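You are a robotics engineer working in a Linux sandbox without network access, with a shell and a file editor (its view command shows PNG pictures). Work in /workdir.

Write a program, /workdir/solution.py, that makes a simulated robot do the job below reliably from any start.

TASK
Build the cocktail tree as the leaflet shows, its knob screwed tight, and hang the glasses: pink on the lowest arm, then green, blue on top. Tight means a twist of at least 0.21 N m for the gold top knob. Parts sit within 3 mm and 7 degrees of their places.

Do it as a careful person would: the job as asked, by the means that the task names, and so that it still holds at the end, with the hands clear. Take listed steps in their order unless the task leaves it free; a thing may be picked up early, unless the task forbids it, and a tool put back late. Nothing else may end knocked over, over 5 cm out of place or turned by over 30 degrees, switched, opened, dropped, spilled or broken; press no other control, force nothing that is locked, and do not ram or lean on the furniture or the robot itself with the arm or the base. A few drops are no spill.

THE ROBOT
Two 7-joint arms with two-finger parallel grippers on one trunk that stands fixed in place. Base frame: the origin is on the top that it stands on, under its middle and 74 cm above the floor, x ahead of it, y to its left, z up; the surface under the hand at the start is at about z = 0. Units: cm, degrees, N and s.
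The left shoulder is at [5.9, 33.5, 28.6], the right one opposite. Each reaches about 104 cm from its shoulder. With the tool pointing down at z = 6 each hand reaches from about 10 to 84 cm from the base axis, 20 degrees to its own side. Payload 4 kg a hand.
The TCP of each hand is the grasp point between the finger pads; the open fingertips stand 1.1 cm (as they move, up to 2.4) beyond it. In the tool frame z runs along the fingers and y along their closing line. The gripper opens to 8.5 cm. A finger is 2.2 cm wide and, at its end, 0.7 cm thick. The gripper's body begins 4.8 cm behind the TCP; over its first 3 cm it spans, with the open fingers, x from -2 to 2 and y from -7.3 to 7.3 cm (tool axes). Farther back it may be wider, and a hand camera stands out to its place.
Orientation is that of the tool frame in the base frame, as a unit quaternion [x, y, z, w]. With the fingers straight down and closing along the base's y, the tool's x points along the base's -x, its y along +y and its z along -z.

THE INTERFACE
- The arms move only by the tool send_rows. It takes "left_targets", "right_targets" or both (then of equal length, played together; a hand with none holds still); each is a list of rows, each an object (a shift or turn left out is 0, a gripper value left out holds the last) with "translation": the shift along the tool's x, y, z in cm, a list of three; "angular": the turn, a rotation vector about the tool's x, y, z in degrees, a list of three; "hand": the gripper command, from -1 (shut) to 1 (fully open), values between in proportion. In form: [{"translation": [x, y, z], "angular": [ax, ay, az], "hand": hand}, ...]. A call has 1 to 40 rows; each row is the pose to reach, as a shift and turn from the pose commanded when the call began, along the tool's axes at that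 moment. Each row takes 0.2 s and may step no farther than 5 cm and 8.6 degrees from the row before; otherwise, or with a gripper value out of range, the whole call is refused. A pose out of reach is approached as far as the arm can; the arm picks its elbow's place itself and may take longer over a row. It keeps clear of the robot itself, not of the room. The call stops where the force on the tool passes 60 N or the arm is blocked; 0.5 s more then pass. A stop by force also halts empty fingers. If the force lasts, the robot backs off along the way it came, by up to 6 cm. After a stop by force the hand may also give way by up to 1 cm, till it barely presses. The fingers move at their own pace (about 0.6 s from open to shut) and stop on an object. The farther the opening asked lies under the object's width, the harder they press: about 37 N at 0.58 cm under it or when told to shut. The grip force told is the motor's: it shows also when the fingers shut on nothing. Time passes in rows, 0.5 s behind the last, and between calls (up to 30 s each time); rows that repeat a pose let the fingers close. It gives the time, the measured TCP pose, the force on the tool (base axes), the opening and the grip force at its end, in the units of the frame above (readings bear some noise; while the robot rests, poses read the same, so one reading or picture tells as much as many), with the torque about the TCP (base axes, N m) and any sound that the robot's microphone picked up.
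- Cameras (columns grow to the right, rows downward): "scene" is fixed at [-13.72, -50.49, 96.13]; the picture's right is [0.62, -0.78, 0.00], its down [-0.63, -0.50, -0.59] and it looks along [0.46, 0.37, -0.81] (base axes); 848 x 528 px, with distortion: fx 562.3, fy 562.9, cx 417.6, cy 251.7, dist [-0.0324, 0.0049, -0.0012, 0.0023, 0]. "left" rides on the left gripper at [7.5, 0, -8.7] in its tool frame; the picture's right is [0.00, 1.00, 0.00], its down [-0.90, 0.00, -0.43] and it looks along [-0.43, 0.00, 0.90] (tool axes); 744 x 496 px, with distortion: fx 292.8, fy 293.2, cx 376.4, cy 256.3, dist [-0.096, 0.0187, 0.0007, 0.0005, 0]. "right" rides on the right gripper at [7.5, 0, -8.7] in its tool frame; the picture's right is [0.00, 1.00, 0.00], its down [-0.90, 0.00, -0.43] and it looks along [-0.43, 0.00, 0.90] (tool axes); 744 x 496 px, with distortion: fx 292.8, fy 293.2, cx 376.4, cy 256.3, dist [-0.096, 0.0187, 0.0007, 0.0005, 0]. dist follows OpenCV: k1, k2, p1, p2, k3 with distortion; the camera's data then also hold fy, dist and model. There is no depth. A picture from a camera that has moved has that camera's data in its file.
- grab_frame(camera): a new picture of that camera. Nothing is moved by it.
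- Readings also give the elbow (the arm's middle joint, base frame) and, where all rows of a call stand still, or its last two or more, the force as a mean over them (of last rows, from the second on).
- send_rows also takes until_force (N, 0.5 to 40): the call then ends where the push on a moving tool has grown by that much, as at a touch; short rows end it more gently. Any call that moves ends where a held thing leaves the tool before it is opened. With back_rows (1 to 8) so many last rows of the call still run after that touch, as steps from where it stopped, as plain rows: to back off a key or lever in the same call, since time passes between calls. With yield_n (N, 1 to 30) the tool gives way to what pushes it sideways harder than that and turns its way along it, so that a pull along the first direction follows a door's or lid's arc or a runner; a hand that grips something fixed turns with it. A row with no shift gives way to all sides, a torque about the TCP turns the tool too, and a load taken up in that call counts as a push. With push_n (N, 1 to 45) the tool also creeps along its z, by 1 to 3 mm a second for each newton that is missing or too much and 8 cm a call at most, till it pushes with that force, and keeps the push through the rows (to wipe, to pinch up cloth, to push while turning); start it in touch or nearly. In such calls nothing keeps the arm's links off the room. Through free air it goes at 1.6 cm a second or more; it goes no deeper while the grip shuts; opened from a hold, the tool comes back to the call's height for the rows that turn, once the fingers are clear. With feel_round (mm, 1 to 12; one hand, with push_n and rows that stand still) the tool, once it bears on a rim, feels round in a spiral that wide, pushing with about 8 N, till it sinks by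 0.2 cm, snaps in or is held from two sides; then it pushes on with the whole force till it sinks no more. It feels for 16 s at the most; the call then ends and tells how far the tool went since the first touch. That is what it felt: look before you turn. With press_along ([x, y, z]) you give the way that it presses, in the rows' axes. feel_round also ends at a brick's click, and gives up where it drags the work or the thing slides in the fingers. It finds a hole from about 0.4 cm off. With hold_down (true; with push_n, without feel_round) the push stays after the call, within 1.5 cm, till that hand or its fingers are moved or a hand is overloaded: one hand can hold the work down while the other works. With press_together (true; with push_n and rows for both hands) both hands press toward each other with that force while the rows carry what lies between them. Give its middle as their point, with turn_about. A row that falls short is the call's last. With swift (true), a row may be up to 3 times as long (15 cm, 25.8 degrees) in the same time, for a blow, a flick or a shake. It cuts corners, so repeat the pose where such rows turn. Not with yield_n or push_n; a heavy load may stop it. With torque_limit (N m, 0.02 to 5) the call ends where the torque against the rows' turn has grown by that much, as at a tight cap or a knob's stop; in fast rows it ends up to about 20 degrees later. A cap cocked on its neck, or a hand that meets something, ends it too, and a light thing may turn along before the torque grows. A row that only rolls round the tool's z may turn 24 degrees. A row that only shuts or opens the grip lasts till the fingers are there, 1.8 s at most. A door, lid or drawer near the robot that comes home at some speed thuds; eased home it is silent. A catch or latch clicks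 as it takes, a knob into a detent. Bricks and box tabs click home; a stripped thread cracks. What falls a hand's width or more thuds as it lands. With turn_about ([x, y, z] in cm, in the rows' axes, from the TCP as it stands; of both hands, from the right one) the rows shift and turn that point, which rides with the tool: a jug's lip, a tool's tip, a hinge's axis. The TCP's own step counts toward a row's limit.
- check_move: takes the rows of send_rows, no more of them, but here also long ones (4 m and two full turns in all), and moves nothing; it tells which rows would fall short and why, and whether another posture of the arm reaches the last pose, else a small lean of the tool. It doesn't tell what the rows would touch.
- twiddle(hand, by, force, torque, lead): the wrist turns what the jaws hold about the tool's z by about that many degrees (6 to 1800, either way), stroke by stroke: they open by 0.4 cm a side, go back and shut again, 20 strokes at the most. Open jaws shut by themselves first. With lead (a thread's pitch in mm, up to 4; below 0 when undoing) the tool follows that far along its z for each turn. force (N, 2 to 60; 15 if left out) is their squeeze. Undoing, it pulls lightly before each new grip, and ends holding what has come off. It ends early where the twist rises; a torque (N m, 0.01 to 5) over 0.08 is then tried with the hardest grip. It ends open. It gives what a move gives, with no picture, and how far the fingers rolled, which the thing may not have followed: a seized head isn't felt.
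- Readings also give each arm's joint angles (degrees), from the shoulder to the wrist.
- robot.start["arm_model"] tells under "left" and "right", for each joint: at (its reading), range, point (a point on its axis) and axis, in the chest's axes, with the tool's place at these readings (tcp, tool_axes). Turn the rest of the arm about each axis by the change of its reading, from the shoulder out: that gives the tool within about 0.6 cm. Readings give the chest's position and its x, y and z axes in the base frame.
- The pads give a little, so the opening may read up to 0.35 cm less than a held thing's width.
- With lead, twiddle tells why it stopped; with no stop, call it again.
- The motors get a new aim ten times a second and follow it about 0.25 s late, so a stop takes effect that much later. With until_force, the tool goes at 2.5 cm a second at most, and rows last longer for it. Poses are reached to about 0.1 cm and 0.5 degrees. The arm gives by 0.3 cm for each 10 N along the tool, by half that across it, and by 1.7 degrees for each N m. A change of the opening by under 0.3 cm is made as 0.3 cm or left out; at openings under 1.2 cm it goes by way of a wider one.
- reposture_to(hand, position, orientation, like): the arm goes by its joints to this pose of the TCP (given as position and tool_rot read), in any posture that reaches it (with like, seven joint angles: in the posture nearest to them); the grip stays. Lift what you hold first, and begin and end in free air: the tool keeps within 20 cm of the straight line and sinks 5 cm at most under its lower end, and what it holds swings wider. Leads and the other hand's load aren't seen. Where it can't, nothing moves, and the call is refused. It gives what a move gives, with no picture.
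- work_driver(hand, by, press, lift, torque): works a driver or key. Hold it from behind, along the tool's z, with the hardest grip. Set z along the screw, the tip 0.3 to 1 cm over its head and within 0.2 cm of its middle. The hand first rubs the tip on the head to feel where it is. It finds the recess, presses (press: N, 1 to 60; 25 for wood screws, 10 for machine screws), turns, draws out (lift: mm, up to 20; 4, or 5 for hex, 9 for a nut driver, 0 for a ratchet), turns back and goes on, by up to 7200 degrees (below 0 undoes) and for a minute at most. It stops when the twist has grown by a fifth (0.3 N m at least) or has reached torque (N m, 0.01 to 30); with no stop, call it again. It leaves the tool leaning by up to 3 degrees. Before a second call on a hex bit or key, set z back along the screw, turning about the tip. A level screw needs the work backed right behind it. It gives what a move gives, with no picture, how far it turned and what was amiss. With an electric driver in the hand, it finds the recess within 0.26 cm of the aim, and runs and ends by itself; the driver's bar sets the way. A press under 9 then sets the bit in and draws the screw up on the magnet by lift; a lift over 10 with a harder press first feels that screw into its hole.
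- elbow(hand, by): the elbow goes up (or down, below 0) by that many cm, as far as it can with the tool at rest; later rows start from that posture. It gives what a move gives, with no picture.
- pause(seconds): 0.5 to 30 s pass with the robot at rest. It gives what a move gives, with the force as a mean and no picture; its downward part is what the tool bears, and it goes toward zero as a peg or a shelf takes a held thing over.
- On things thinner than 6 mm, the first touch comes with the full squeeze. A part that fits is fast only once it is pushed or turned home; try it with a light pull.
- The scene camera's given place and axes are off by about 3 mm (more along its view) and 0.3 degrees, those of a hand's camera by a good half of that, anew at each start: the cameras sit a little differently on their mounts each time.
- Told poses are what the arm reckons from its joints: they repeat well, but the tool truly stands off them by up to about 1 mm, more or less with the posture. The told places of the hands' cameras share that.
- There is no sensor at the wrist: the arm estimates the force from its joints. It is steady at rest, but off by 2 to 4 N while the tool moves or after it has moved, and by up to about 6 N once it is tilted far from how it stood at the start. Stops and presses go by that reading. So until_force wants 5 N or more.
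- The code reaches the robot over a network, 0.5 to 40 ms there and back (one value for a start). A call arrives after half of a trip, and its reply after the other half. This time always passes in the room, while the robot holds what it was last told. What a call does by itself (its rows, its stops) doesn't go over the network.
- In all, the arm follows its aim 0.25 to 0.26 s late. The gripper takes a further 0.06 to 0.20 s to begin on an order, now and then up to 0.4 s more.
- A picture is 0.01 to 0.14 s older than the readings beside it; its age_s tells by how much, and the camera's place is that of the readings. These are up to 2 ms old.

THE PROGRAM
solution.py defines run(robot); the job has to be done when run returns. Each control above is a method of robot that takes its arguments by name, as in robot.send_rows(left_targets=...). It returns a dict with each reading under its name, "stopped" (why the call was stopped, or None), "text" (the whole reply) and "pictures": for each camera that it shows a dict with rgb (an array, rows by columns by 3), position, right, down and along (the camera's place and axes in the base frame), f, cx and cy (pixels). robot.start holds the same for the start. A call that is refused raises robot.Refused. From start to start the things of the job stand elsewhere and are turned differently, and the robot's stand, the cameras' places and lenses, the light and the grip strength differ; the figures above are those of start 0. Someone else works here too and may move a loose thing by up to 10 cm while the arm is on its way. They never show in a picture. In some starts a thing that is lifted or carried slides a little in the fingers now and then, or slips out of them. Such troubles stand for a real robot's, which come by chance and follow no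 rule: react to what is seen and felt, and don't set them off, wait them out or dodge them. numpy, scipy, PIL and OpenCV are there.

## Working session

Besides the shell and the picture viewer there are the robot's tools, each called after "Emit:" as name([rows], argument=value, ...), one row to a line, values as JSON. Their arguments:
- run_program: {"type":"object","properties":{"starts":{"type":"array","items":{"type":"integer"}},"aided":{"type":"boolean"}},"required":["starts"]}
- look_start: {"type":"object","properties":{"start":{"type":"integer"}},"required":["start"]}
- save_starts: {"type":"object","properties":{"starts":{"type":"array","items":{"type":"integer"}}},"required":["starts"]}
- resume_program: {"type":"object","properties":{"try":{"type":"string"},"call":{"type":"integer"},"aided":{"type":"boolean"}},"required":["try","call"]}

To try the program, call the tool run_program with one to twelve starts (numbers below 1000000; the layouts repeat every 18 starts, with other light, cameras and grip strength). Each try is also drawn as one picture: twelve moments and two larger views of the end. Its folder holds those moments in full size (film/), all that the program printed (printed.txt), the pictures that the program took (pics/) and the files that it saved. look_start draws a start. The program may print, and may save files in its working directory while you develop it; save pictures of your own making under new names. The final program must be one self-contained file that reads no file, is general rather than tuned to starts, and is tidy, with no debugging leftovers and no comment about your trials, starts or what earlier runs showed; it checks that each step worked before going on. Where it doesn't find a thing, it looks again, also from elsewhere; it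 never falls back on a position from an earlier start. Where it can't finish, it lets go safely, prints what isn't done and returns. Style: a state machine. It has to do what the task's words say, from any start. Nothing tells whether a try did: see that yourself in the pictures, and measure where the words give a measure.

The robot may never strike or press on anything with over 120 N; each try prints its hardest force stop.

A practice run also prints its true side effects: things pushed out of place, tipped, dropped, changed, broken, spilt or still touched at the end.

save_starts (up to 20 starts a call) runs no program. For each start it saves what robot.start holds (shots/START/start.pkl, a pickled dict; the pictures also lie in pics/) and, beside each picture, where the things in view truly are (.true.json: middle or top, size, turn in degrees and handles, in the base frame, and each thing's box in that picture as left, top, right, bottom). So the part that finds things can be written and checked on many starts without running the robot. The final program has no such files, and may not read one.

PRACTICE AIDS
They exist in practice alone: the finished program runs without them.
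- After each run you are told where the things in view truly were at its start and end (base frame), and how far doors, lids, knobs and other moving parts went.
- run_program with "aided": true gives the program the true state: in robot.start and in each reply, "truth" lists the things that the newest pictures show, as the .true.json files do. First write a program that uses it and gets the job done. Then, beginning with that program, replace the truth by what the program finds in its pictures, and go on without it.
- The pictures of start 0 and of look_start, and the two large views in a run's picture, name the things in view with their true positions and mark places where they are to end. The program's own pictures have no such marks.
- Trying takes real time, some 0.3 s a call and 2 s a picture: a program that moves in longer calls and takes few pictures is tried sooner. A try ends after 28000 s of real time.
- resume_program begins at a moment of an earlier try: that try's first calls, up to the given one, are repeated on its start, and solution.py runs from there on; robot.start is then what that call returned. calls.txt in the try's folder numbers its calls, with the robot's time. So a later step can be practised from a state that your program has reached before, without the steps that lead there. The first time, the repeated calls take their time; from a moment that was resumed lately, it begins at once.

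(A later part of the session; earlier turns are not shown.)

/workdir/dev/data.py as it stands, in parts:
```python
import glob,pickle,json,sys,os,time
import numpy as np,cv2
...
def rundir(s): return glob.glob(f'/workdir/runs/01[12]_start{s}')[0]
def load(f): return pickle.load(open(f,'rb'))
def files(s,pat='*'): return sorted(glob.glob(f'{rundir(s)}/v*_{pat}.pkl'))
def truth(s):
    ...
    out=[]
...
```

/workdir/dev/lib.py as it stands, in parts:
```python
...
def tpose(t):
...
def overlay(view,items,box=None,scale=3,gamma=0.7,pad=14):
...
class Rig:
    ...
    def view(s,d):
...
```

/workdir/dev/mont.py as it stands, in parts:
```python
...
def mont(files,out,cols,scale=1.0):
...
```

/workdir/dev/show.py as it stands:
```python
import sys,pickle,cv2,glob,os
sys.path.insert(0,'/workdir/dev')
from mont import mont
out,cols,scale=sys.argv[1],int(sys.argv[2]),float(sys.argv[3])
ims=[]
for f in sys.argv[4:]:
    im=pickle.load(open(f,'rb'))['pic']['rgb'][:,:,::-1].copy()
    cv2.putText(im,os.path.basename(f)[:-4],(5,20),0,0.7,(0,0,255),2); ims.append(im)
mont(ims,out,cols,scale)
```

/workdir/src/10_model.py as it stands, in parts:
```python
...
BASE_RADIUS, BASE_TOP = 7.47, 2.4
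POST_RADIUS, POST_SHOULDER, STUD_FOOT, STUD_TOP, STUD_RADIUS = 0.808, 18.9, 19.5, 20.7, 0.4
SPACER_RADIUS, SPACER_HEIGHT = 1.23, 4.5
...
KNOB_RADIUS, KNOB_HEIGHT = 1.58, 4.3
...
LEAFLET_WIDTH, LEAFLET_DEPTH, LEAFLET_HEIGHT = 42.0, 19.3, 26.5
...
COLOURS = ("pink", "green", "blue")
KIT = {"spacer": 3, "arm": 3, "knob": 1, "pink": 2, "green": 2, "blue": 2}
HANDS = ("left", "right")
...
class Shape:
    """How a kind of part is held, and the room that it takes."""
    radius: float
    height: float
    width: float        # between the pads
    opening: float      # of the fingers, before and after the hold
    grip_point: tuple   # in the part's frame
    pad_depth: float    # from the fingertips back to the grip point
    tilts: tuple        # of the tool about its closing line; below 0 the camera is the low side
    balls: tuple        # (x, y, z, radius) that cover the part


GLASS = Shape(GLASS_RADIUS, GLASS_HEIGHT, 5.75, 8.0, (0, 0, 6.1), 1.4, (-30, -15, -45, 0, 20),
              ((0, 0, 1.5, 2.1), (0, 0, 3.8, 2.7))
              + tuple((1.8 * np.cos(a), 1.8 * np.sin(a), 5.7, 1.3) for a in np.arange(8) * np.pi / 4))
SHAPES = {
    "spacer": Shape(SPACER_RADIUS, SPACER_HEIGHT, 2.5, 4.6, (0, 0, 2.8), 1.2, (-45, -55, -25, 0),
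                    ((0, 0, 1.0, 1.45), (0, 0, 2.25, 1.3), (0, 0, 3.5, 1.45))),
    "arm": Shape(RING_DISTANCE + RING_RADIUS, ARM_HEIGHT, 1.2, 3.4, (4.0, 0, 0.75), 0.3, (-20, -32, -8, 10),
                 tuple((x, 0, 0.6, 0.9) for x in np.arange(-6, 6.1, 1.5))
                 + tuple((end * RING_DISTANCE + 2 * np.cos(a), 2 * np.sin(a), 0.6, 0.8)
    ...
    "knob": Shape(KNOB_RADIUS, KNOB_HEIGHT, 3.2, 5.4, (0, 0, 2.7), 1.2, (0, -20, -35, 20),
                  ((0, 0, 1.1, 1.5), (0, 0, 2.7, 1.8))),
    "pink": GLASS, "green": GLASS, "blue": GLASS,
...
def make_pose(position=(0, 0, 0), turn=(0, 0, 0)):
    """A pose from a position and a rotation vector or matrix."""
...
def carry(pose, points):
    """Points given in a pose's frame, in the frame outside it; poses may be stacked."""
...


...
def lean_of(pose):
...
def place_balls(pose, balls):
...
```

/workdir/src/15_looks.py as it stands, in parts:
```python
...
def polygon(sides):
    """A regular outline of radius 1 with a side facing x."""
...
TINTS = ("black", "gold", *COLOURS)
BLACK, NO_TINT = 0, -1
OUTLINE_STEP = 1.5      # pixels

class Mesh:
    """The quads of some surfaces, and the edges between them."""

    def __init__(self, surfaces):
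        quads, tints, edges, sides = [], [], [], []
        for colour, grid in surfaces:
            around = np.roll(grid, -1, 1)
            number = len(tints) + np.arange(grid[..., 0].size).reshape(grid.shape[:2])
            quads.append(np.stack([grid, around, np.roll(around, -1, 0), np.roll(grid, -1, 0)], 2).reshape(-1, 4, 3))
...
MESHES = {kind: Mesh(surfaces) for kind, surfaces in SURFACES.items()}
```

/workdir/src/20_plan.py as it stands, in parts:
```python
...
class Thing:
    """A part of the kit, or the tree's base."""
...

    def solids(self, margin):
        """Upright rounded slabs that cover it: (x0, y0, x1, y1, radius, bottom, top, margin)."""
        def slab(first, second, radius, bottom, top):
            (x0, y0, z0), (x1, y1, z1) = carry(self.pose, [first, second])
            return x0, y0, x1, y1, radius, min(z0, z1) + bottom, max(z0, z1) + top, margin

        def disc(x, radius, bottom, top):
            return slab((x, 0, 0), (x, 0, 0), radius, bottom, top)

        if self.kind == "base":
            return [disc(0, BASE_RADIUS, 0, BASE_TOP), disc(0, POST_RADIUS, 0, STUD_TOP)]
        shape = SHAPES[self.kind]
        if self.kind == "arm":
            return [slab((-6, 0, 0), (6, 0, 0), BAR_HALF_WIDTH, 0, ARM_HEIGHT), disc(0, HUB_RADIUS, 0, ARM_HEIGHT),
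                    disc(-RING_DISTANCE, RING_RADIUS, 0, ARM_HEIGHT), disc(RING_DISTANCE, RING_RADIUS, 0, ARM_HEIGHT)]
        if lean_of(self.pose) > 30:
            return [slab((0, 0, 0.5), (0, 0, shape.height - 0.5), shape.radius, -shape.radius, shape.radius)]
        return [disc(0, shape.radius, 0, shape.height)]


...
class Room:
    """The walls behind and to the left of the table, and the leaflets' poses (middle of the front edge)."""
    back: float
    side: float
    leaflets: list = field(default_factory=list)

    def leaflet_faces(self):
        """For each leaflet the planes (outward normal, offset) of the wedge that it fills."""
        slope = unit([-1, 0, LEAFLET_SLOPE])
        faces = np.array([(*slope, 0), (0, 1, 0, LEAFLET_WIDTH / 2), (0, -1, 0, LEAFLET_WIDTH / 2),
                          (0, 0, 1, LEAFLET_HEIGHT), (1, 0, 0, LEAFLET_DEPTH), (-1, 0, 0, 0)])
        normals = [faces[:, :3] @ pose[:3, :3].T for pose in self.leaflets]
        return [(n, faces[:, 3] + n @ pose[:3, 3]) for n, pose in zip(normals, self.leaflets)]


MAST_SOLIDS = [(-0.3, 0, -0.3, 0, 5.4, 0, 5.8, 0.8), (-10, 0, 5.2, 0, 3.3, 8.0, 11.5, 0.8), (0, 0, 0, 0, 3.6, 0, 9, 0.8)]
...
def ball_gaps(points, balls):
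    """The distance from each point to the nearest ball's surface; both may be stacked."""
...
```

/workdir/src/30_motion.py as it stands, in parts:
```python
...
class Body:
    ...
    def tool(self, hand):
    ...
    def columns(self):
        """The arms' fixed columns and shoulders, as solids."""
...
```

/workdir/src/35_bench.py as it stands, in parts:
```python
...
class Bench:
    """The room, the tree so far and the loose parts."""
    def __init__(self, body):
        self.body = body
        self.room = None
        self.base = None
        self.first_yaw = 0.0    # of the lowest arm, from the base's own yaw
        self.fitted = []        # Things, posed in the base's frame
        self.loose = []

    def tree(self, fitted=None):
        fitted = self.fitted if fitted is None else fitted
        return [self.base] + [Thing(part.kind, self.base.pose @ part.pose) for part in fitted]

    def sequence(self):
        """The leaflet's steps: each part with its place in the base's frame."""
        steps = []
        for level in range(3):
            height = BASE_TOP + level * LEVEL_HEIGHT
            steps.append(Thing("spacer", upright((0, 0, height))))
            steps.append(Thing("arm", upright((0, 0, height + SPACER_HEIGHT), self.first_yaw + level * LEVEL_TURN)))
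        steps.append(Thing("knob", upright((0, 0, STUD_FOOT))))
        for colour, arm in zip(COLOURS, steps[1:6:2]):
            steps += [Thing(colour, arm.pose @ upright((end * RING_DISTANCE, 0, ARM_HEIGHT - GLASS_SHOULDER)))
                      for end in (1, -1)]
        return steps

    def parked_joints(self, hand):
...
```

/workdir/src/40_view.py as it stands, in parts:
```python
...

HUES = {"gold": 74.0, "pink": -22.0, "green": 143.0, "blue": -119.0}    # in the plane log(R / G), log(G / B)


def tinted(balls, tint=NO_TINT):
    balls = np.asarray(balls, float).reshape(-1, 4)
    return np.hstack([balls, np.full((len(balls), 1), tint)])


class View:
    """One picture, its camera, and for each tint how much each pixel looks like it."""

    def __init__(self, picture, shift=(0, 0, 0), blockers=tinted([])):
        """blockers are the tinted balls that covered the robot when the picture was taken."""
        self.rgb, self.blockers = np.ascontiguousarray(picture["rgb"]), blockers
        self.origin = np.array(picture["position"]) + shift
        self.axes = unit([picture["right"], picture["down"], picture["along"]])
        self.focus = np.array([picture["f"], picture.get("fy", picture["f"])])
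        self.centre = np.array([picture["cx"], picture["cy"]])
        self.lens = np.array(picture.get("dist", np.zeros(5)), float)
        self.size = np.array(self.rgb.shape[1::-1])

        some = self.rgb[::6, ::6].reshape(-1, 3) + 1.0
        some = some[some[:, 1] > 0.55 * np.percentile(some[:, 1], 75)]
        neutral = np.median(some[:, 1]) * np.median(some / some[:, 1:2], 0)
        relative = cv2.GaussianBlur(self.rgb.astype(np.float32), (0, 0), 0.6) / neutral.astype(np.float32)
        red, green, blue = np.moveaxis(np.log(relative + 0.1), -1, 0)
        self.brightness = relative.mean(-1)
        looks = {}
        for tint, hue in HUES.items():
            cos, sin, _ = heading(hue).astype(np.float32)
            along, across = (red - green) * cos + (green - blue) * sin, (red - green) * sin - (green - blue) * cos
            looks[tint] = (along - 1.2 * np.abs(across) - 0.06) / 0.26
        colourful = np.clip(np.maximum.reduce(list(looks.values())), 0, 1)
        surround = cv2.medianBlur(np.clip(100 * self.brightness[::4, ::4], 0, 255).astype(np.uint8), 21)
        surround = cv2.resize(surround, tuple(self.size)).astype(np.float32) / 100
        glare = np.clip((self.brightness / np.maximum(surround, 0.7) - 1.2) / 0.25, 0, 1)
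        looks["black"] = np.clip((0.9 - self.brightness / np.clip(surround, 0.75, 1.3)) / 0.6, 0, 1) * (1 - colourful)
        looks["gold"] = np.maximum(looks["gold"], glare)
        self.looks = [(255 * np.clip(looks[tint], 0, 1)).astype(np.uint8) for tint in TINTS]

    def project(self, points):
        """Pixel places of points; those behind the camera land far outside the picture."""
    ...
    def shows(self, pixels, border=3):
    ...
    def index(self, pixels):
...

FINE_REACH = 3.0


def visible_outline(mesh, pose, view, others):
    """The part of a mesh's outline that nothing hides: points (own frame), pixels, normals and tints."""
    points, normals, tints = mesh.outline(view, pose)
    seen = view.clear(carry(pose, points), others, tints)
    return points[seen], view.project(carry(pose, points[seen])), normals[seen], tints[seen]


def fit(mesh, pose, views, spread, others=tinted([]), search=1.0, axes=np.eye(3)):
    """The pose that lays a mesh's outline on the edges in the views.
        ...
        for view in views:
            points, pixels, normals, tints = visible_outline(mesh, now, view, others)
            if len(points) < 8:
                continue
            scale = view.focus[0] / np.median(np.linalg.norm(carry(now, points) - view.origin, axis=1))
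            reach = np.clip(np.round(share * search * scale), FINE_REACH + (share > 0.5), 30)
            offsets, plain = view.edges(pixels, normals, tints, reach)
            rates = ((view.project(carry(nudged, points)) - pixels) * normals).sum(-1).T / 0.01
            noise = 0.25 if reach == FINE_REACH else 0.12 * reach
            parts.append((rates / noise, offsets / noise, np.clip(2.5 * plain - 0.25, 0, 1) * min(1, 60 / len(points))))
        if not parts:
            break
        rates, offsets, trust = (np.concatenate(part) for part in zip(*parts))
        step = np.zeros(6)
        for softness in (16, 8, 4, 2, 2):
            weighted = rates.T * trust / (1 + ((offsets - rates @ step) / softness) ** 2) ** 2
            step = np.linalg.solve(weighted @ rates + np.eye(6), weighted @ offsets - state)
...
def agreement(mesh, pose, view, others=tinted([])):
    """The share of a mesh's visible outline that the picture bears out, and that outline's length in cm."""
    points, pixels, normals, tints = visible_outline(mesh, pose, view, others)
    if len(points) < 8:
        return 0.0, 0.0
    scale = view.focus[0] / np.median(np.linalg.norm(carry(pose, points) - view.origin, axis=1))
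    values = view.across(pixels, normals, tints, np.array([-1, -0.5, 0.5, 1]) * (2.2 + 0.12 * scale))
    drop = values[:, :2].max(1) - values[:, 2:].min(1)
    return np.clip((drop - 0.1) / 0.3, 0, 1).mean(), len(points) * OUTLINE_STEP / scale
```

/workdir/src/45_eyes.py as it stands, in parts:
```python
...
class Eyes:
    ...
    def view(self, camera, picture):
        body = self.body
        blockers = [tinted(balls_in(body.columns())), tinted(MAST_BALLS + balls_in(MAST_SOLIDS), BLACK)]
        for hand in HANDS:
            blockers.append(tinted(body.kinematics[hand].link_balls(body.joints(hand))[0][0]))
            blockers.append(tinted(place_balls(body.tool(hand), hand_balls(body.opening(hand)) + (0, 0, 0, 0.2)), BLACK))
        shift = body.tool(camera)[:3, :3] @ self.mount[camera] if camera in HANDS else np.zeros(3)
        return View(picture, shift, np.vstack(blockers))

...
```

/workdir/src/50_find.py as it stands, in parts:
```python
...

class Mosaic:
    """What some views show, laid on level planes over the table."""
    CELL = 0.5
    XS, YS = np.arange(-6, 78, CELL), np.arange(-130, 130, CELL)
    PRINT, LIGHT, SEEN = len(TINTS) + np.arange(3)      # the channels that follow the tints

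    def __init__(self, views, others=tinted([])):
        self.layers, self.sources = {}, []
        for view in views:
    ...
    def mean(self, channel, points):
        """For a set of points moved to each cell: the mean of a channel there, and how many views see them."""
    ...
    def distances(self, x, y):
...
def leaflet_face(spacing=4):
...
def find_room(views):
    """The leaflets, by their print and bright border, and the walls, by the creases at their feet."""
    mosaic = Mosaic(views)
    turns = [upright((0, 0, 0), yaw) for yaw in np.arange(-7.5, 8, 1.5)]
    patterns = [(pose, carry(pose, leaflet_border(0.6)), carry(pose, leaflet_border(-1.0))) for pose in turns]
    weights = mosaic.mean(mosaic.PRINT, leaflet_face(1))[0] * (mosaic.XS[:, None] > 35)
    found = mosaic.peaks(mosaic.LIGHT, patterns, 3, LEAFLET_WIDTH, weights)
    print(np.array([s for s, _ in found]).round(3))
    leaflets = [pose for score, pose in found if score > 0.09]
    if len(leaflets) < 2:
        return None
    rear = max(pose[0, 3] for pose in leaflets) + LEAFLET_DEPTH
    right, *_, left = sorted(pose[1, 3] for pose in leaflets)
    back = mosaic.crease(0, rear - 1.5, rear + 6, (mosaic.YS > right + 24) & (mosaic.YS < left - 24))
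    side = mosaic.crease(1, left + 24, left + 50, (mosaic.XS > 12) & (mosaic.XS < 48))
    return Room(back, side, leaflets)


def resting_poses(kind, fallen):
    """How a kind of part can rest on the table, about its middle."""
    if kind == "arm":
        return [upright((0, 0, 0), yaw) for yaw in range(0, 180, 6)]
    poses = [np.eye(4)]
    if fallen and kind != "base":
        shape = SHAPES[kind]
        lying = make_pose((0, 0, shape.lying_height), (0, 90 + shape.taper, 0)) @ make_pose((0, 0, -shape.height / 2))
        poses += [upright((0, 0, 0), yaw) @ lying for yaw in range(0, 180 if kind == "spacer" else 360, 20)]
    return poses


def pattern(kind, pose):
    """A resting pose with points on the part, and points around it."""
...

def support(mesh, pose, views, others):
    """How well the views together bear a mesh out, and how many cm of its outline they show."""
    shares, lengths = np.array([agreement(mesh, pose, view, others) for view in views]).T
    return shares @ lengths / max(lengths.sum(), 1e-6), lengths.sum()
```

```bash
cd /workdir && python3 - <<'E'
p='src/10_model.py'; s=open(p).read()
s=s.replace('''    balls: tuple        # (x, y, z, radius) that cover the part
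''','''    balls: tuple        # (x, y, z, radius) that cover the part
    lying: tuple = ()   # when it lies on its side: the height of its middle, and the lean of its axis
''')
s=s.replace('''for a in np.arange(8) * np.pi / 4))
SHAPES''','''for a in np.arange(8) * np.pi / 4), (2.5, 83))
SHAPES''')
s=s.replace("(0, 0, 3.5, 1.45))),","(0, 0, 3.5, 1.45)), (SPACER_RADIUS, 90)),")
s=s.replace("(0, 0, 2.7, 1.8))),","(0, 0, 2.7, 1.8)), (KNOB_RADIUS, 90)),")
open(p,'w').write(s)

p='src/20_plan.py'; s=open(p).read()
s=s.replace('''    def solids(self, margin):''','''    def middle(self):
        return carry(self.pose, [(0, 0, BASE_TOP / 2 if self.kind == "base" else SHAPES[self.kind].height / 2)])[0]

    def cover(self):
        """Tinted balls that cover it in a picture."""
        if self.kind != "base":
            return tinted(place_balls(self.pose, SHAPES[self.kind].balls), MESHES[self.kind].tints[0])
        disc = [(*radius * corner, 1.2, 1.7) for radius in (2, 4, 6) for corner in polygon(3 * radius)]
        post = [(0, 0, z, 0.9) for z in np.arange(BASE_TOP, STUD_TOP, 1.1)]
        return np.vstack([tinted(place_balls(self.pose, disc), BLACK), tinted(place_balls(self.pose, post), GOLD)])

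    def solids(self, margin):''')
s=s.replace('''    leaflets: list = field(default_factory=list)
''','''    leaflets: list
    clutter: list = field(default_factory=list)     # solids over what is no part of the kit
''')
open(p,'w').write(s)

p='src/15_looks.py'; s=open(p).read()
s=s.replace("BLACK, NO_TINT = 0, -1","BLACK, GOLD, NO_TINT = 0, 1, -1")
s=s.replace('''class Mesh:''','''def tinted(balls, tint=NO_TINT):
    balls = np.asarray(balls, float).reshape(-1, 4)
    return np.hstack([balls, np.full((len(balls), 1), tint)])


class Mesh:''')
open(p,'w').write(s)

p='src/40_view.py'; s=open(p).read()
s=s.replace('''def tinted(balls, tint=NO_TINT):
    balls = np.asarray(balls, float).reshape(-1, 4)
    return np.hstack([balls, np.full((len(balls), 1), tint)])


''','')
s=s.replace('''blockers=tinted([])):
        """blockers are the tinted balls that covered the robot when the picture was taken."""
        self.rgb, self.blockers = np.ascontiguousarray(picture["rgb"]), blockers''','''blockers=tinted([]), doubt=HAND_DOUBT):
        """blockers are the tinted balls that covered the robot; doubt is how many cm the camera may be off."""
        self.rgb, self.blockers, self.doubt = np.ascontiguousarray(picture["rgb"]), blockers, doubt''')
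s=s.replace('''in the plane log(R / G), log(G / B)
''','''in the plane log(R / G), log(G / B)
HAND_DOUBT, SCENE_DOUBT = 0.12, 0.5
FINE_REACH = 3.0        # pixels
''')
s=s.replace('''FINE_REACH = 3.0


def visible''','''def visible''')
s=s.replace("noise = 0.25 if reach == FINE_REACH else 0.12 * reach","noise = (0.25 if reach == FINE_REACH else 0.12 * reach) * view.doubt / HAND_DOUBT")
s=s.replace("(2.2 + 0.12 * scale)","(2.2 + view.doubt * scale)")
open(p,'w').write(s)

p='src/45_eyes.py'; s=open(p).read()
s=s.replace('''        shift = body.tool(camera)[:3, :3] @ self.mount[camera] if camera in HANDS else np.zeros(3)
        return View(picture, shift, np.vstack(blockers))''','''        if camera in HANDS:
            return View(picture, body.tool(camera)[:3, :3] @ self.mount[camera], np.vstack(blockers))
        return View(picture, blockers=np.vstack(blockers), doubt=SCENE_DOUBT)''')
open(p,'w').write(s)

p='src/50_find.py'; s=open(p).read()
s=s.replace('''    found = mosaic.peaks(mosaic.LIGHT, patterns, 3, LEAFLET_WIDTH, weights)
    print(np.array([s for s, _ in found]).round(3))
    leaflets = [pose for score, pose in found if score > 0.09]''','''    leaflets = [pose for score, pose in mosaic.peaks(mosaic.LIGHT, patterns, 3, LEAFLET_WIDTH, weights) if score > 0.11]''')
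s=s.replace('''        shape = SHAPES[kind]
        lying = make_pose((0, 0, shape.lying_height), (0, 90 + shape.taper, 0)) @ make_pose((0, 0, -shape.height / 2))''','''        height, lean = SHAPES[kind].lying
        lying = make_pose((0, 0, height), (0, lean, 0)) @ make_pose((0, 0, -SHAPES[kind].height / 2))''')
s=s[:s.index('def support')]+'''OUTLINES = {"base": 75, "arm": 85, "spacer": 12, "knob": 12, **dict.fromkeys(COLOURS, 21)}  # cm, seen whole


class Scout:
    """Keeps the bench's things where the pictures show them."""

    def __init__(self, bench):
        self.bench = bench
        self.hunches = []       # places where a missing thing may be
        self.coverage = None    # how many views of the last search saw each cell

    def cover(self, *without):
        """Tinted balls over the leaflets and all known things."""
        bench = self.bench
        balls = [tinted([(*point, 2.8) for point in carry(pose, leaflet_face() + (3, 0, 0))]) for pose in bench.room.leaflets]
        return np.vstack(balls + [thing.cover() for thing in bench.things() if thing not in without])

    def locate(self, thing, views, search=1.0):
        """Where a thing that rests on the table lies exactly, and for each view the share borne out and the share seen."""
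        mesh, others = MESHES[thing.kind], self.cover(thing)
        turn = 10 if thing.kind == "arm" or lean_of(thing.pose) > 30 else 0
        pose = fit(mesh, thing.pose, views, (1, 1, 0, 0, 0, turn), others, search)
        shares, lengths = np.array([agreement(mesh, pose, view, others) for view in views]).T
        return pose, shares, np.minimum(lengths / OUTLINES[thing.kind], 1)

    def check(self, view):
        """Forgets the loose parts that are no longer where they were; tells whether all are."""
        gone = []
        for thing in self.bench.loose:
            ray = thing.middle() - view.origin
            if view.shows(view.project(thing.middle()), 20) and -ray[2] > 0.35 * np.linalg.norm(ray):
                pose, (share,), (seen,) = self.locate(thing, [view], 0.7)
                if seen > 0.6 and (share < 0.4 or np.linalg.norm(pose[:3, 3] - thing.pose[:3, 3]) > 1.5):
                    gone.append(thing)
        self.bench.loose = [thing for thing in self.bench.loose if thing not in gone]
        return not gone

    def search(self, views, fallen):
        """Looks for the missing things. One counts as found once two views show it."""
        bench, self.hunches = self.bench, []
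        for kinds in (("base", "arm"), (*COLOURS, "knob", "spacer")):
            if not any(bench.missing(kind) for kind in kinds):
                continue
            mosaic = Mosaic(views, self.cover())
            self.coverage = mosaic.layer(2)[mosaic.SEEN]
            for kind in filter(bench.missing, kinds):
                patterns = [pattern(kind, pose) for pose in resting_poses(kind, fallen)]
                peaks = mosaic.peaks(MESHES[kind].tints[0], patterns, bench.missing(kind) + 4, 3.5, self.free_cells(mosaic))
                sightings = []
                for score, pose in peaks:
                    if score > 0.28:
                        pose, shares, seen = self.locate(Thing(kind, pose), views)
                        sightings.append((seen @ (shares - 0.5), seen @ (shares > 0.65), Thing(kind, pose), score))
                for evidence, sights, thing, score in sorted(sightings, key=lambda entry: -entry[0]):
                    self.log.append((kind, thing.middle(), score, evidence, sights, bench.missing(kind)))
                    if not bench.missing(kind) or any(thing.overlaps(known) for known in bench.things()):
                        continue
                    if sights > 1.3 and evidence > 0.4:
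                        bench.add(thing)
                    elif evidence > 0.05:
                        self.hunches.append(thing)
        self.hunches = [thing for thing in self.hunches if bench.missing(thing.kind)]

    def free_cells(self, mosaic):
        """Where the middle of a thing can be: on the table, and not in the leaflets or the robot."""
        room, xs, ys = self.bench.room, mosaic.XS[:, None], mosaic.YS
        free = (xs > 0) & (xs < room.back - 0.5) & (ys < room.side - 0.5) & (ys > room.side - 150)
        for pose in room.leaflets:
            ahead, aside = ((xs - pose[0, 3]) * pose[0, k] + (ys - pose[1, 3]) * pose[1, k] for k in (0, 1))
            free &= (ahead < -0.5) | (np.abs(aside) > LEAFLET_WIDTH / 2)
        for x, y, _, _, radius, *_ in MAST_SOLIDS[:1] + self.bench.body.columns()[::2]:
            free &= mosaic.distances(x, y) > radius + 1
        return free

    def find_clutter(self, views):
        """Covers with solids whatever else stands out from the table."""
        mosaic = Mosaic(views, self.cover())
        layer = mosaic.layer(1)
        odd = layer[:mosaic.LIGHT].max(0) > 0.55 * layer[mosaic.SEEN] + 0.05
        odd &= ndimage.binary_erosion(self.free_cells(mosaic), iterations=6) & (mosaic.XS[:, None] > 12)
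        for x, y, _, radius, _ in np.vstack([thing.cover() for thing in self.bench.things()]):
            odd &= mosaic.distances(x, y) > radius + 5
        blocks = odd.reshape(len(mosaic.XS) // 8, 8, -1, 8).mean((1, 3)) > 0.15
        spots = [(mosaic.XS[8 * i + 4], mosaic.YS[8 * j + 4]) for i, j in np.argwhere(blocks)]
        self.bench.room.clutter = [(x, y, x, y, 3.0, 0, CLUTTER_HEIGHT, 0.5) for x, y in spots]
'''
s=s.replace("class Mosaic:","CLUTTER_HEIGHT = 9.0\n\n\nclass Mosaic:")
open(p,'w').write(s)

p='src/20_plan.py'; s=open(p).read()
s=s.replace('''    def solids(self, margin):''','''    def overlaps(self, thing):
        balls = self.cover()
        return (ball_gaps(balls[:, :3], thing.cover()[:, :4]) - balls[:, 3]).min() < -1.2

    def solids(self, margin):''')
open(p,'w').write(s)

p='src/35_bench.py'; s=open(p).read()
s=s.replace('''        self.loose = []

''','''        self.loose = []
        self.held = None        # the kind of part that is in a hand

    def things(self):
        return (self.tree() if self.base else []) + self.loose

    def missing(self, kind):
        """How many things of a kind are not known to be anywhere."""
        if kind == "base":
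            return int(self.base is None)
        return KIT[kind] - sum(thing.kind == kind for thing in self.fitted + self.loose) - (self.held == kind)

    def add(self, thing):
        if thing.kind == "base":
            self.base = thing
        else:
            self.loose.append(thing)

''',1)
open(p,'w').write(s)
E
cat > dev/t9.py <<'E'
from lib import *
ims=[]
for s in map(int,sys.argv[1:]):
    rig=Rig(load(rundir(s)+'/start.pkl')); 
    V=[rig.view(load(f)) for f in files(s,'A_*')+files(s,'B_[lr]*')]; t=time.time()
    b=Bench(rig.body); b.room=find_room(V); sc=Scout(b); sc.log=[]; sc.search(V,False); sc.find_clutter(V)
    T=[tpose(t) for t in truth(s) if t['name']!='leaflet']
    def err(kind,p): return min([np.linalg.norm(q[:2,3]-p[:2]) for k,q in T if k==kind])
    E=[err(t.kind,t.middle()) for t in b.things()]
    good=[l for l in sc.log if err(l[0],l[1])<1.2 and l[5]]; bad=[l for l in sc.log if err(l[0],l[1])>=1.2]
    f=lambda l:f'{l[0]}({l[1][0]:.0f},{l[1][1]:.0f}) s{l[2]:.2f} e{l[3]:.2f} n{l[4]:.1f}'
    print(s,len(E),f'maxerr {max(E):.2f} {time.time()-t:.0f}s miss',[(k,q[:2,3]) for k,q in T if not any(x.kind==k and np.linalg.norm(x.middle()[:2]-q[:2,3])<1.2 for x in b.things())],'hunch',[(h.kind,h.middle()[:2].round()) for h in sc.hunches],'| weakest',f(min(good,key=lambda l:l[3])),'| false',[f(l) for l in sorted(bad,key=lambda l:-l[3])[:2]])
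    al=[]
    for fn in files(s,'*hover*')+files(s,'post*')+files(s,'P_scene'):
        L=list(b.loose); 
        if not sc.check(rig.view(load(fn))): al.append((os.path.basename(fn)[5:-4],[(x.kind,x.middle()[:2].round()) for x in L if x not in b.loose]))
        b.loose=L
    if al: print('   alarms',al)
    v=V[4]; im=v.rgb[...,::-1].copy()
    for c in b.room.clutter: cv2.circle(im,tuple(v.project(np.array([c[0],c[1],1.])).astype(int).tolist()),6,(0,0,255),1)
    ims.append(im[:330]); near=[c[:2] for c in b.room.clutter if c[1]>min(L[1,3] for L in b.room.leaflets[:2])+14]
    if near: print('   clutter',np.array(near).tolist())
mont(ims,f'/workdir/pics/m{sys.argv[1]}.png',3,0.7)
E
cd dev && (python3 t9.py 18 19 20 21 22 23 24 25 26 > /tmp/a.txt 2>&1 &  python3 t9.py 27 28 29 30 31 32 33 34 35 > /tmp/b.txt 2>&1; wait; cat /tmp/a.txt /tmp/b.txt | sed 's/array//g')
```

```text
18 14 maxerr 0.24 9s miss [] hunch [] | weakest spacer(13,-38) s0.61 e0.95 n2.0 | false ['knob(41,34) s0.56 e0.75 n1.7', 'knob(31,28) s0.54 e0.51 n1.3']
19 14 maxerr 67.27 9s miss [('spacer', ([ 5.9, 46. ]))] hunch [] | weakest arm(7,59) s0.70 e1.10 n2.4 | false ['knob(7,59) s0.42 e0.42 n1.1', 'spacer(38,-24) s0.33 e0.41 n2.0']
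   alarms [('P_scene', [('pink', ([18., 30.])), ('green', ([52., 35.])), ('knob', ([36., 25.])), ('spacer', ([40., 43.]))])]
20 14 maxerr 0.22 8s miss [] hunch [] | weakest arm(8,54) s0.73 e1.12 n2.3 | false ['knob(52,74) s0.45 e0.40 n1.3', 'knob(42,50) s0.53 e0.37 n0.9']
   clutter [[56.0, 80.0], [60.0, 80.0], [64.0, 80.0]]
21 14 maxerr 0.29 9s miss [] hunch [] | weakest spacer(13,-19) s0.56 e0.83 n2.0 | false ['knob(20,13) s0.52 e0.23 n1.0', 'knob(41,18) s0.51 e0.18 n0.5']
   alarms [('P_scene', [('arm', ([42., 18.])), ('pink', ([ 52., -20.])), ('spacer', ([ 53., -29.]))])]
   clutter [[52.0, 44.0], [56.0, 44.0], [60.0, 48.0], [64.0, 48.0], [64.0, 52.0]]
22 14 maxerr 0.26 9s miss [] hunch [] | weakest spacer(44,5) s0.75 e1.79 n3.9 | false ['knob(42,46) s0.57 e0.92 n2.2', 'knob(30,47) s0.56 e0.88 n1.5']
23 11 maxerr 0.27 8s miss [('arm', ([ 7.7, 50.1])), ('spacer', ([ 5.6, 13.4])), ('blue', ([8. , 6.8]))] hunch [('arm', ([ 8., 50.])), ('blue', ([8., 7.])), ('spacer', ([ 42., -39.]))] | weakest blue(8,7) s0.33 e0.11 n0.2 | false ['arm(20,77) s0.39 e0.39 n2.1', 'knob(29,63) s0.57 e0.35 n1.2']
   clutter [[12.0, 40.0], [12.0, 44.0], [52.0, 88.0], [56.0, 88.0], [60.0, 88.0], [60.0, 92.0], [64.0, 92.0]]
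24 14 maxerr 0.30 8s miss [] hunch [] | weakest spacer(16,-28) s0.61 e0.74 n2.0 | false ['knob(41,26) s0.46 e0.25 n1.2', 'knob(21,-85) s0.40 e0.14 n0.0']
   alarms [('P_scene', [('blue', ([ 47., -22.])), ('spacer', ([ 49., -13.])), ('spacer', ([ 54., -51.]))])]
   clutter [[56.0, 48.0], [60.0, 52.0]]
25 14 maxerr 0.21 8s miss [] hunch [] | weakest green(11,-20) s0.64 e1.14 n2.3 | false ['knob(43,47) s0.54 e0.88 n1.7', 'knob(30,50) s0.56 e0.45 n1.4']
   clutter [[60.0, 80.0], [64.0, 80.0]]
26 14 maxerr 0.15 9s miss [] hunch [] | weakest green(18,-45) s0.66 e1.15 n2.3 | false ['knob(50,-64) s0.43 e0.62 n2.7', 'arm(29,16) s0.37 e0.58 n2.0']
   clutter [[60.0, 48.0], [64.0, 48.0]]
27 14 maxerr 0.15 8s miss [] hunch [] | weakest green(12,-14) s0.69 e0.82 n2.0 | false ['knob(33,16) s0.52 e0.45 n1.8', 'knob(11,6) s0.50 e0.33 n0.6']
   alarms [('P_scene', [('pink', ([ 57., -36.])), ('pink', ([ 51., -19.])), ('green', ([ 24., -32.])), ('blue', ([ 34., -26.])), ('blue', ([ 29., -57.])), ('knob', ([ 26., -43.])), ('spacer', ([ 34., -34.])), ('spacer', ([ 46., -51.])), ('spacer', ([ 20., -41.]))])]
   clutter [[56.0, 52.0]]
28 14 maxerr 0.52 8s miss [] hunch [] | weakest spacer(12,-43) s0.73 e1.49 n3.0 | false ['knob(32,7) s0.50 e0.56 n1.2', 'spacer(42,-89) s0.28 e0.56 n2.0']
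   clutter [[56.0, 36.0], [60.0, 36.0], [60.0, 40.0], [64.0, 40.0]]
29 14 maxerr 0.30 9s miss [] hunch [] | weakest pink(10,-19) s0.70 e1.18 n2.5 | false ['knob(12,13) s0.39 e0.33 n0.7', 'knob(40,8) s0.46 e0.15 n1.0']
   clutter [[60.0, 40.0], [64.0, 40.0]]
30 14 maxerr 0.18 9s miss [] hunch [] | weakest knob(18,-20) s0.70 e0.92 n1.8 | false ['arm(30,61) s0.45 e0.56 n2.0', 'knob(30,49) s0.57 e0.47 n1.1']
   clutter [[56.0, 76.0], [60.0, 80.0], [64.0, 80.0]]
31 14 maxerr 0.34 8s miss [] hunch [] | weakest green(14,-20) s0.67 e0.88 n2.0 | false ['knob(41,29) s0.48 e0.51 n1.5', 'knob(63,61) s0.37 e0.11 n0.5']
   clutter [[52.0, 56.0], [56.0, 56.0], [56.0, 60.0], [60.0, 60.0]]
32 14 maxerr 0.13 8s miss [] hunch [] | weakest spacer(11,7) s0.70 e1.00 n2.0 | false ['knob(41,50) s0.54 e0.77 n1.6', 'knob(22,47) s0.49 e0.63 n2.5']
   alarms [('P_scene', [('arm', ([41., 50.]))])]
   clutter [[60.0, 68.0], [64.0, 72.0]]
33 14 maxerr 0.40 8s miss [] hunch [] | weakest spacer(22,-51) s0.66 e1.16 n2.3 | false ['knob(34,27) s0.53 e0.56 n1.2', 'knob(7,16) s0.48 e0.28 n1.2']
   clutter [[52.0, 52.0], [56.0, 52.0], [60.0, 52.0]]
34 14 maxerr 0.29 8s miss [] hunch [] | weakest arm(10,17) s0.71 e1.10 n2.5 | false ['knob(40,19) s0.56 e0.53 n1.1', 'arm(1,11) s0.38 e0.18 n0.7']
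   alarms [('P_scene', [('pink', ([ 54., -41.])), ('pink', ([57., -7.])), ('green', ([ 34., -37.])), ('blue', ([ 49., -21.])), ('spacer', ([ 46., -39.])), ('spacer', ([ 40., -23.]))])]
   clutter [[56.0, 44.0], [56.0, 48.0], [60.0, 48.0], [64.0, 48.0]]
35 14 maxerr 0.17 8s miss [] hunch [] | weakest green(8,8) s0.68 e1.19 n2.4 | false ['knob(43,45) s0.57 e0.78 n1.9', 'arm(22,57) s0.39 e0.75 n4.0']
   clutter [[56.0, 84.0], [56.0, 88.0], [60.0, 84.0], [60.0, 88.0], [64.0, 88.0]]
```

```bash
cd /workdir && python3 dev/show.py pics/m1.png 3 0.6 runs/01*_start{19,21,24,27,32,34}/v007_P_scene.pkl && echo ok
```

```text
ok
```

View /workdir/pics/m1.png

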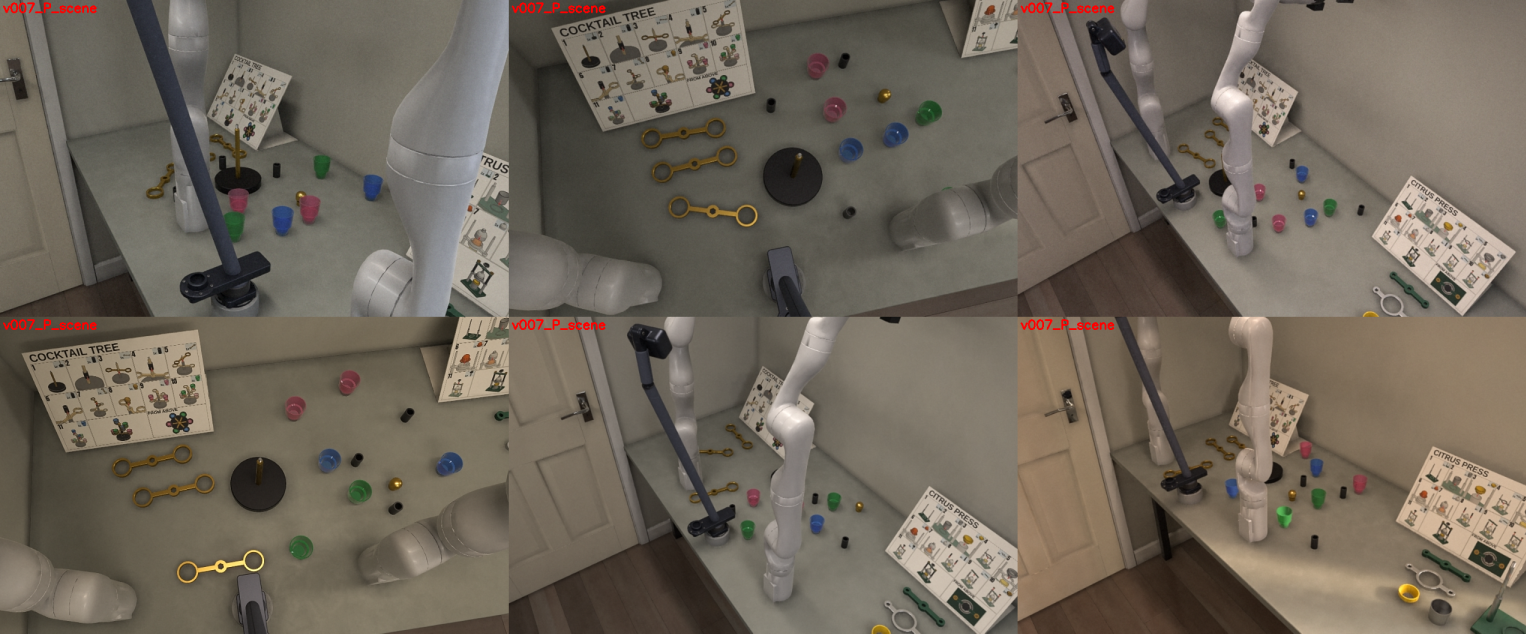

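```bash
cd /workdir && cat > dev/t11.py <<'E'
from lib import *
ims=[]
for s in (27,34):
    rig=Rig(load(rundir(s)+'/start.pkl')); T=[tpose(t) for t in truth(s) if t['name']!='leaflet']
    for p in ('A_scene','P_scene'):
        d=load(files(s,p)[0]); v=rig.view(d); print(s,p,d['pic']['position'],d['pic']['along'],d['pic']['f'])
        ims.append(overlay(v,[(MESHES[k],P) for k,P in T],box=(0,0,848,528),scale=1,gamma=1))
        print([np.round(agreement(MESHES[k],P,v),1).tolist() for k,P in T])
mont(ims,'/workdir/pics/m1.png',2)
E
cd dev && python3 t11.py
```

```text
27 A_scene [ -1.71   1.65 111.17] [ 0.32 -0.04 -0.95] 712.9
[[0.4, 60.2], [0.2, 11.8], [0.6, 81.2], [0.3, 21.8], [0.3, 23.8], [0.6, 4.6], [0.6, 85.6], [0.5, 23.0], [0.5, 19.2], [0.1, 13.4], [0.6, 72.4], [0.0, 0.0], [0.6, 23.2], [0.4, 10.4]]
27 P_scene [ -1.71   1.65 111.17] [ 0.32 -0.04 -0.95] 712.9
[[0.4, 60.2], [0.2, 11.8], [0.6, 81.2], [0.3, 21.8], [0.3, 23.8], [0.4, 12.2], [0.6, 85.6], [0.5, 23.0], [0.5, 19.2], [0.1, 13.4], [0.6, 86.1], [0.4, 25.6], [0.5, 23.2], [0.3, 13.4]]
34 A_scene [ -65.57 -124.7   101.07] [ 0.55  0.65 -0.53] 712.9
[[1.0, 10.0], [1.0, 15.2], [0.4, 16.1], [0.8, 24.3], [0.9, 23.6], [1.0, 13.4], [0.7, 45.9], [0.9, 23.5], [1.0, 24.3], [1.0, 15.6], [0.6, 16.9], [0.9, 11.8], [0.9, 23.9], [0.9, 13.1]]
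34 P_scene [ -65.57 -124.7   101.07] [ 0.55  0.65 -0.53] 712.9
[[1.0, 10.0], [1.0, 15.2], [0.4, 16.1], [0.8, 24.3], [0.9, 23.6], [1.0, 13.4], [0.7, 45.9], [0.9, 23.5], [1.0, 24.3], [1.0, 15.6], [0.6, 10.6], [0.9, 11.8], [0.9, 23.9], [0.9, 13.1]]
```

View /workdir/pics/m1.png

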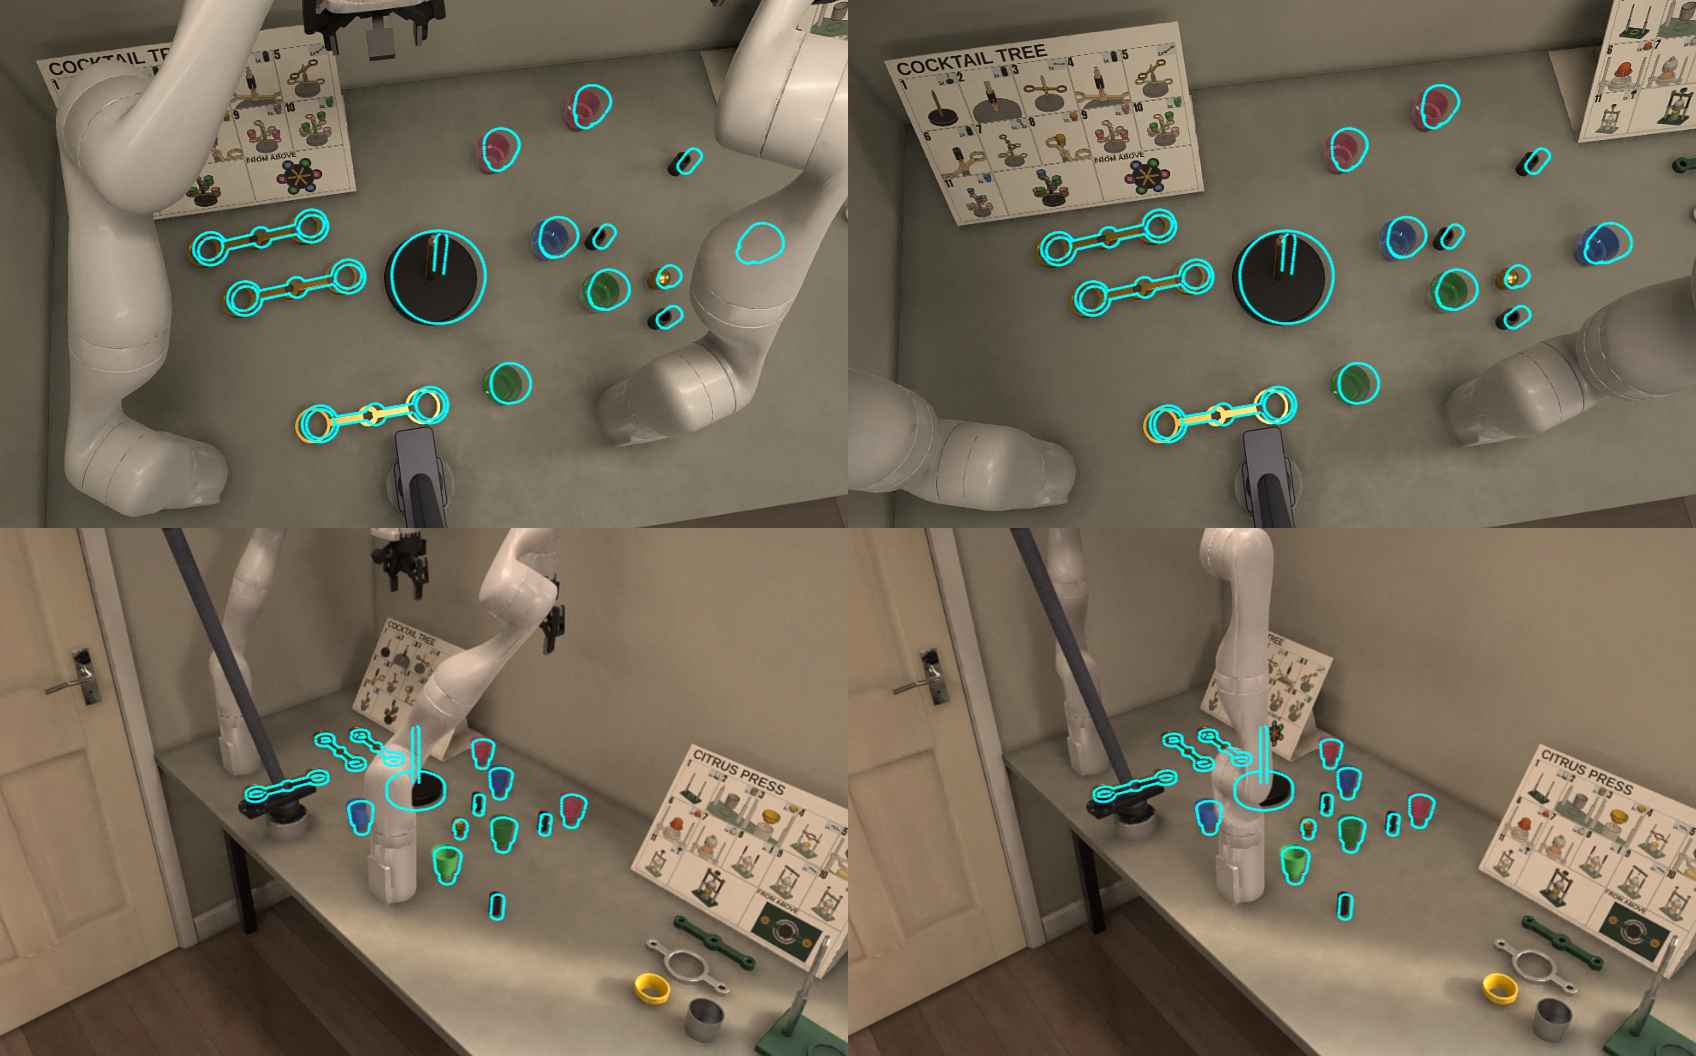

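```bash
cd /workdir && cat dev/t4.py; python3 - <<'E'
import sys; sys.path.insert(0,'dev')
from data import *
for s in range(18,36):
    st=load(rundir(s)+'/start.pkl'); print(s,st['left_position'],st['right_position'],[t['centre'][:2] for t in truth(s) if t['name']=='tree base'])
E
```

```text
from lib import *
R={}; Y=[]
post=Mesh(SURFACES['base'][1:])
def acc(k,A,v,others=tinted([])):
    p,px,n,t=visible_outline(MESHES[k],A,v,others)
    if len(p)<20: return
    o,pl=v.edges(px,n,t,3.0); o2,_=v.edges(px+o[:,None]*n,n,t,3.0); o=o+o2
    dist=np.linalg.norm(carry(A,p)-v.origin,axis=1); q=p.copy()
    if k=='arm':
        ring=(np.abs(np.hypot(np.abs(q[:,0])-8.5,q[:,1]))<2.7); q[ring,0]=np.abs(q[ring,0])-8.5
        bar=~ring&(np.hypot(q[:,0],q[:,1])>1.6); q[bar,0]=0
    r=np.hypot(q[:,0],q[:,1])
    for a,b,c,e,g in zip(r,q[:,2],o*dist/v.focus[0],pl,o):
        if e>0.25: R.setdefault(('glass' if k in COLOURS else k,round(a*5)/5,round(b*2)/2 if k!='base' else round(b/3)*3),[]).append((c,g))
for s in range(18,36):
    rig=Rig(load(rundir(s)+'/start.pkl')); T=[tpose(t) for t in truth(s) if t['name']!='leaflet']
    for f in files(s,'*hover*')+files(s,'post*'):
        d=load(f); v=rig.view(d); name=os.path.basename(f).split('_')[1]
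        for k,P in T:
            if np.linalg.norm(P[:3,3]-v.origin)>(42 if k=='base' else 33): continue
            others=np.vstack([tinted(place_balls(p,SHAPES[j].balls if j!='base' else [(0,0,0,8)]+[(0,0,z,1) for z in range(8,21)]),0 if j in('base','spacer') else 1) for j,p in T if p is not P])
            A=fit(MESHES[k],P,[v],(0.3,0.3,0,0,0,1),others,search=0.4); acc(k,A,v,others)
            if name=='post' and k=='base':
                B=fit(post,A@upright((0,0,0),4),[v],(0.3,0.3,0.3,0,0,20),search=0.2); Y.append((wrap(yaw_of(B)-yaw_of(P)),*(B-A)[:3,3],*agreement(post,B,v)))
print(np.mean(Y,0),np.std(Y,0))
for k in sorted(R):
    if len(R[k])>120: print(k[0],float(k[1]),float(k[2]),len(R[k]),np.median(R[k],0).round(3).tolist(),end=' | ')
18 [43.16, 15.86, 31.02] [52.81, -25.16, 27.24] [[42.7, 1.8]]
19 [43.41, 48.79, 31.39] [37.62, 1.29, 31.84] [[26.5, 45.5]]
20 [46.78, 50.53, 35.81] [37.64, 0.18, 31.09] [[25.8, 20.9]]
21 [45.82, 3.88, 35.98] [52.34, -38.52, 26.59] [[24.7, -7.7]]
22 [42.28, 46.3, 27.93] [37.19, 5.71, 29.26] [[36.6, 22.9]]
23 [46.82, 58.87, 26.76] [37.43, 3.45, 33.34] [[29.6, 31.8]]
24 [45.82, 4.16, 26.1] [44.02, -39.45, 35.53] [[19.4, -2.6]]
25 [41.45, 47.07, 35.04] [37.34, -4.67, 29.58] [[20.0, 23.7]]
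26 [57.49, 4.11, 25.77] [47.06, -42.35, 25.34] [[48.3, -16.7]]
27 [46.05, -1.08, 36.01] [46.84, -44.76, 28.16] [[31.4, -6.1]]
28 [37.24, -5.41, 25.46] [48.51, -57.51, 26.07] [[17.5, -16.8]]
29 [45.96, -1.72, 35.99] [36.29, -51.13, 35.74] [[35.4, -24.3]]
30 [42.44, 47.56, 31.57] [45.23, 8.27, 30.23] [[36.5, 23.9]]
31 [44.97, 9.65, 28.82] [45.63, -29.5, 30.62] [[30.3, 5.3]]
32 [42.05, 34.45, 31.97] [44.8, -10.07, 29.11] [[41.6, 10.0]]
33 [44.13, 12.81, 28.87] [49.88, -28.57, 26.94] [[26.5, -2.0]]
34 [44.89, 9.89, 31.85] [43.09, -33.21, 28.83] [[33.5, -6.3]]
35 [37.2, 44.92, 33.17] [37.12, 6.1, 32.38] [[29.4, 29.6]]
```

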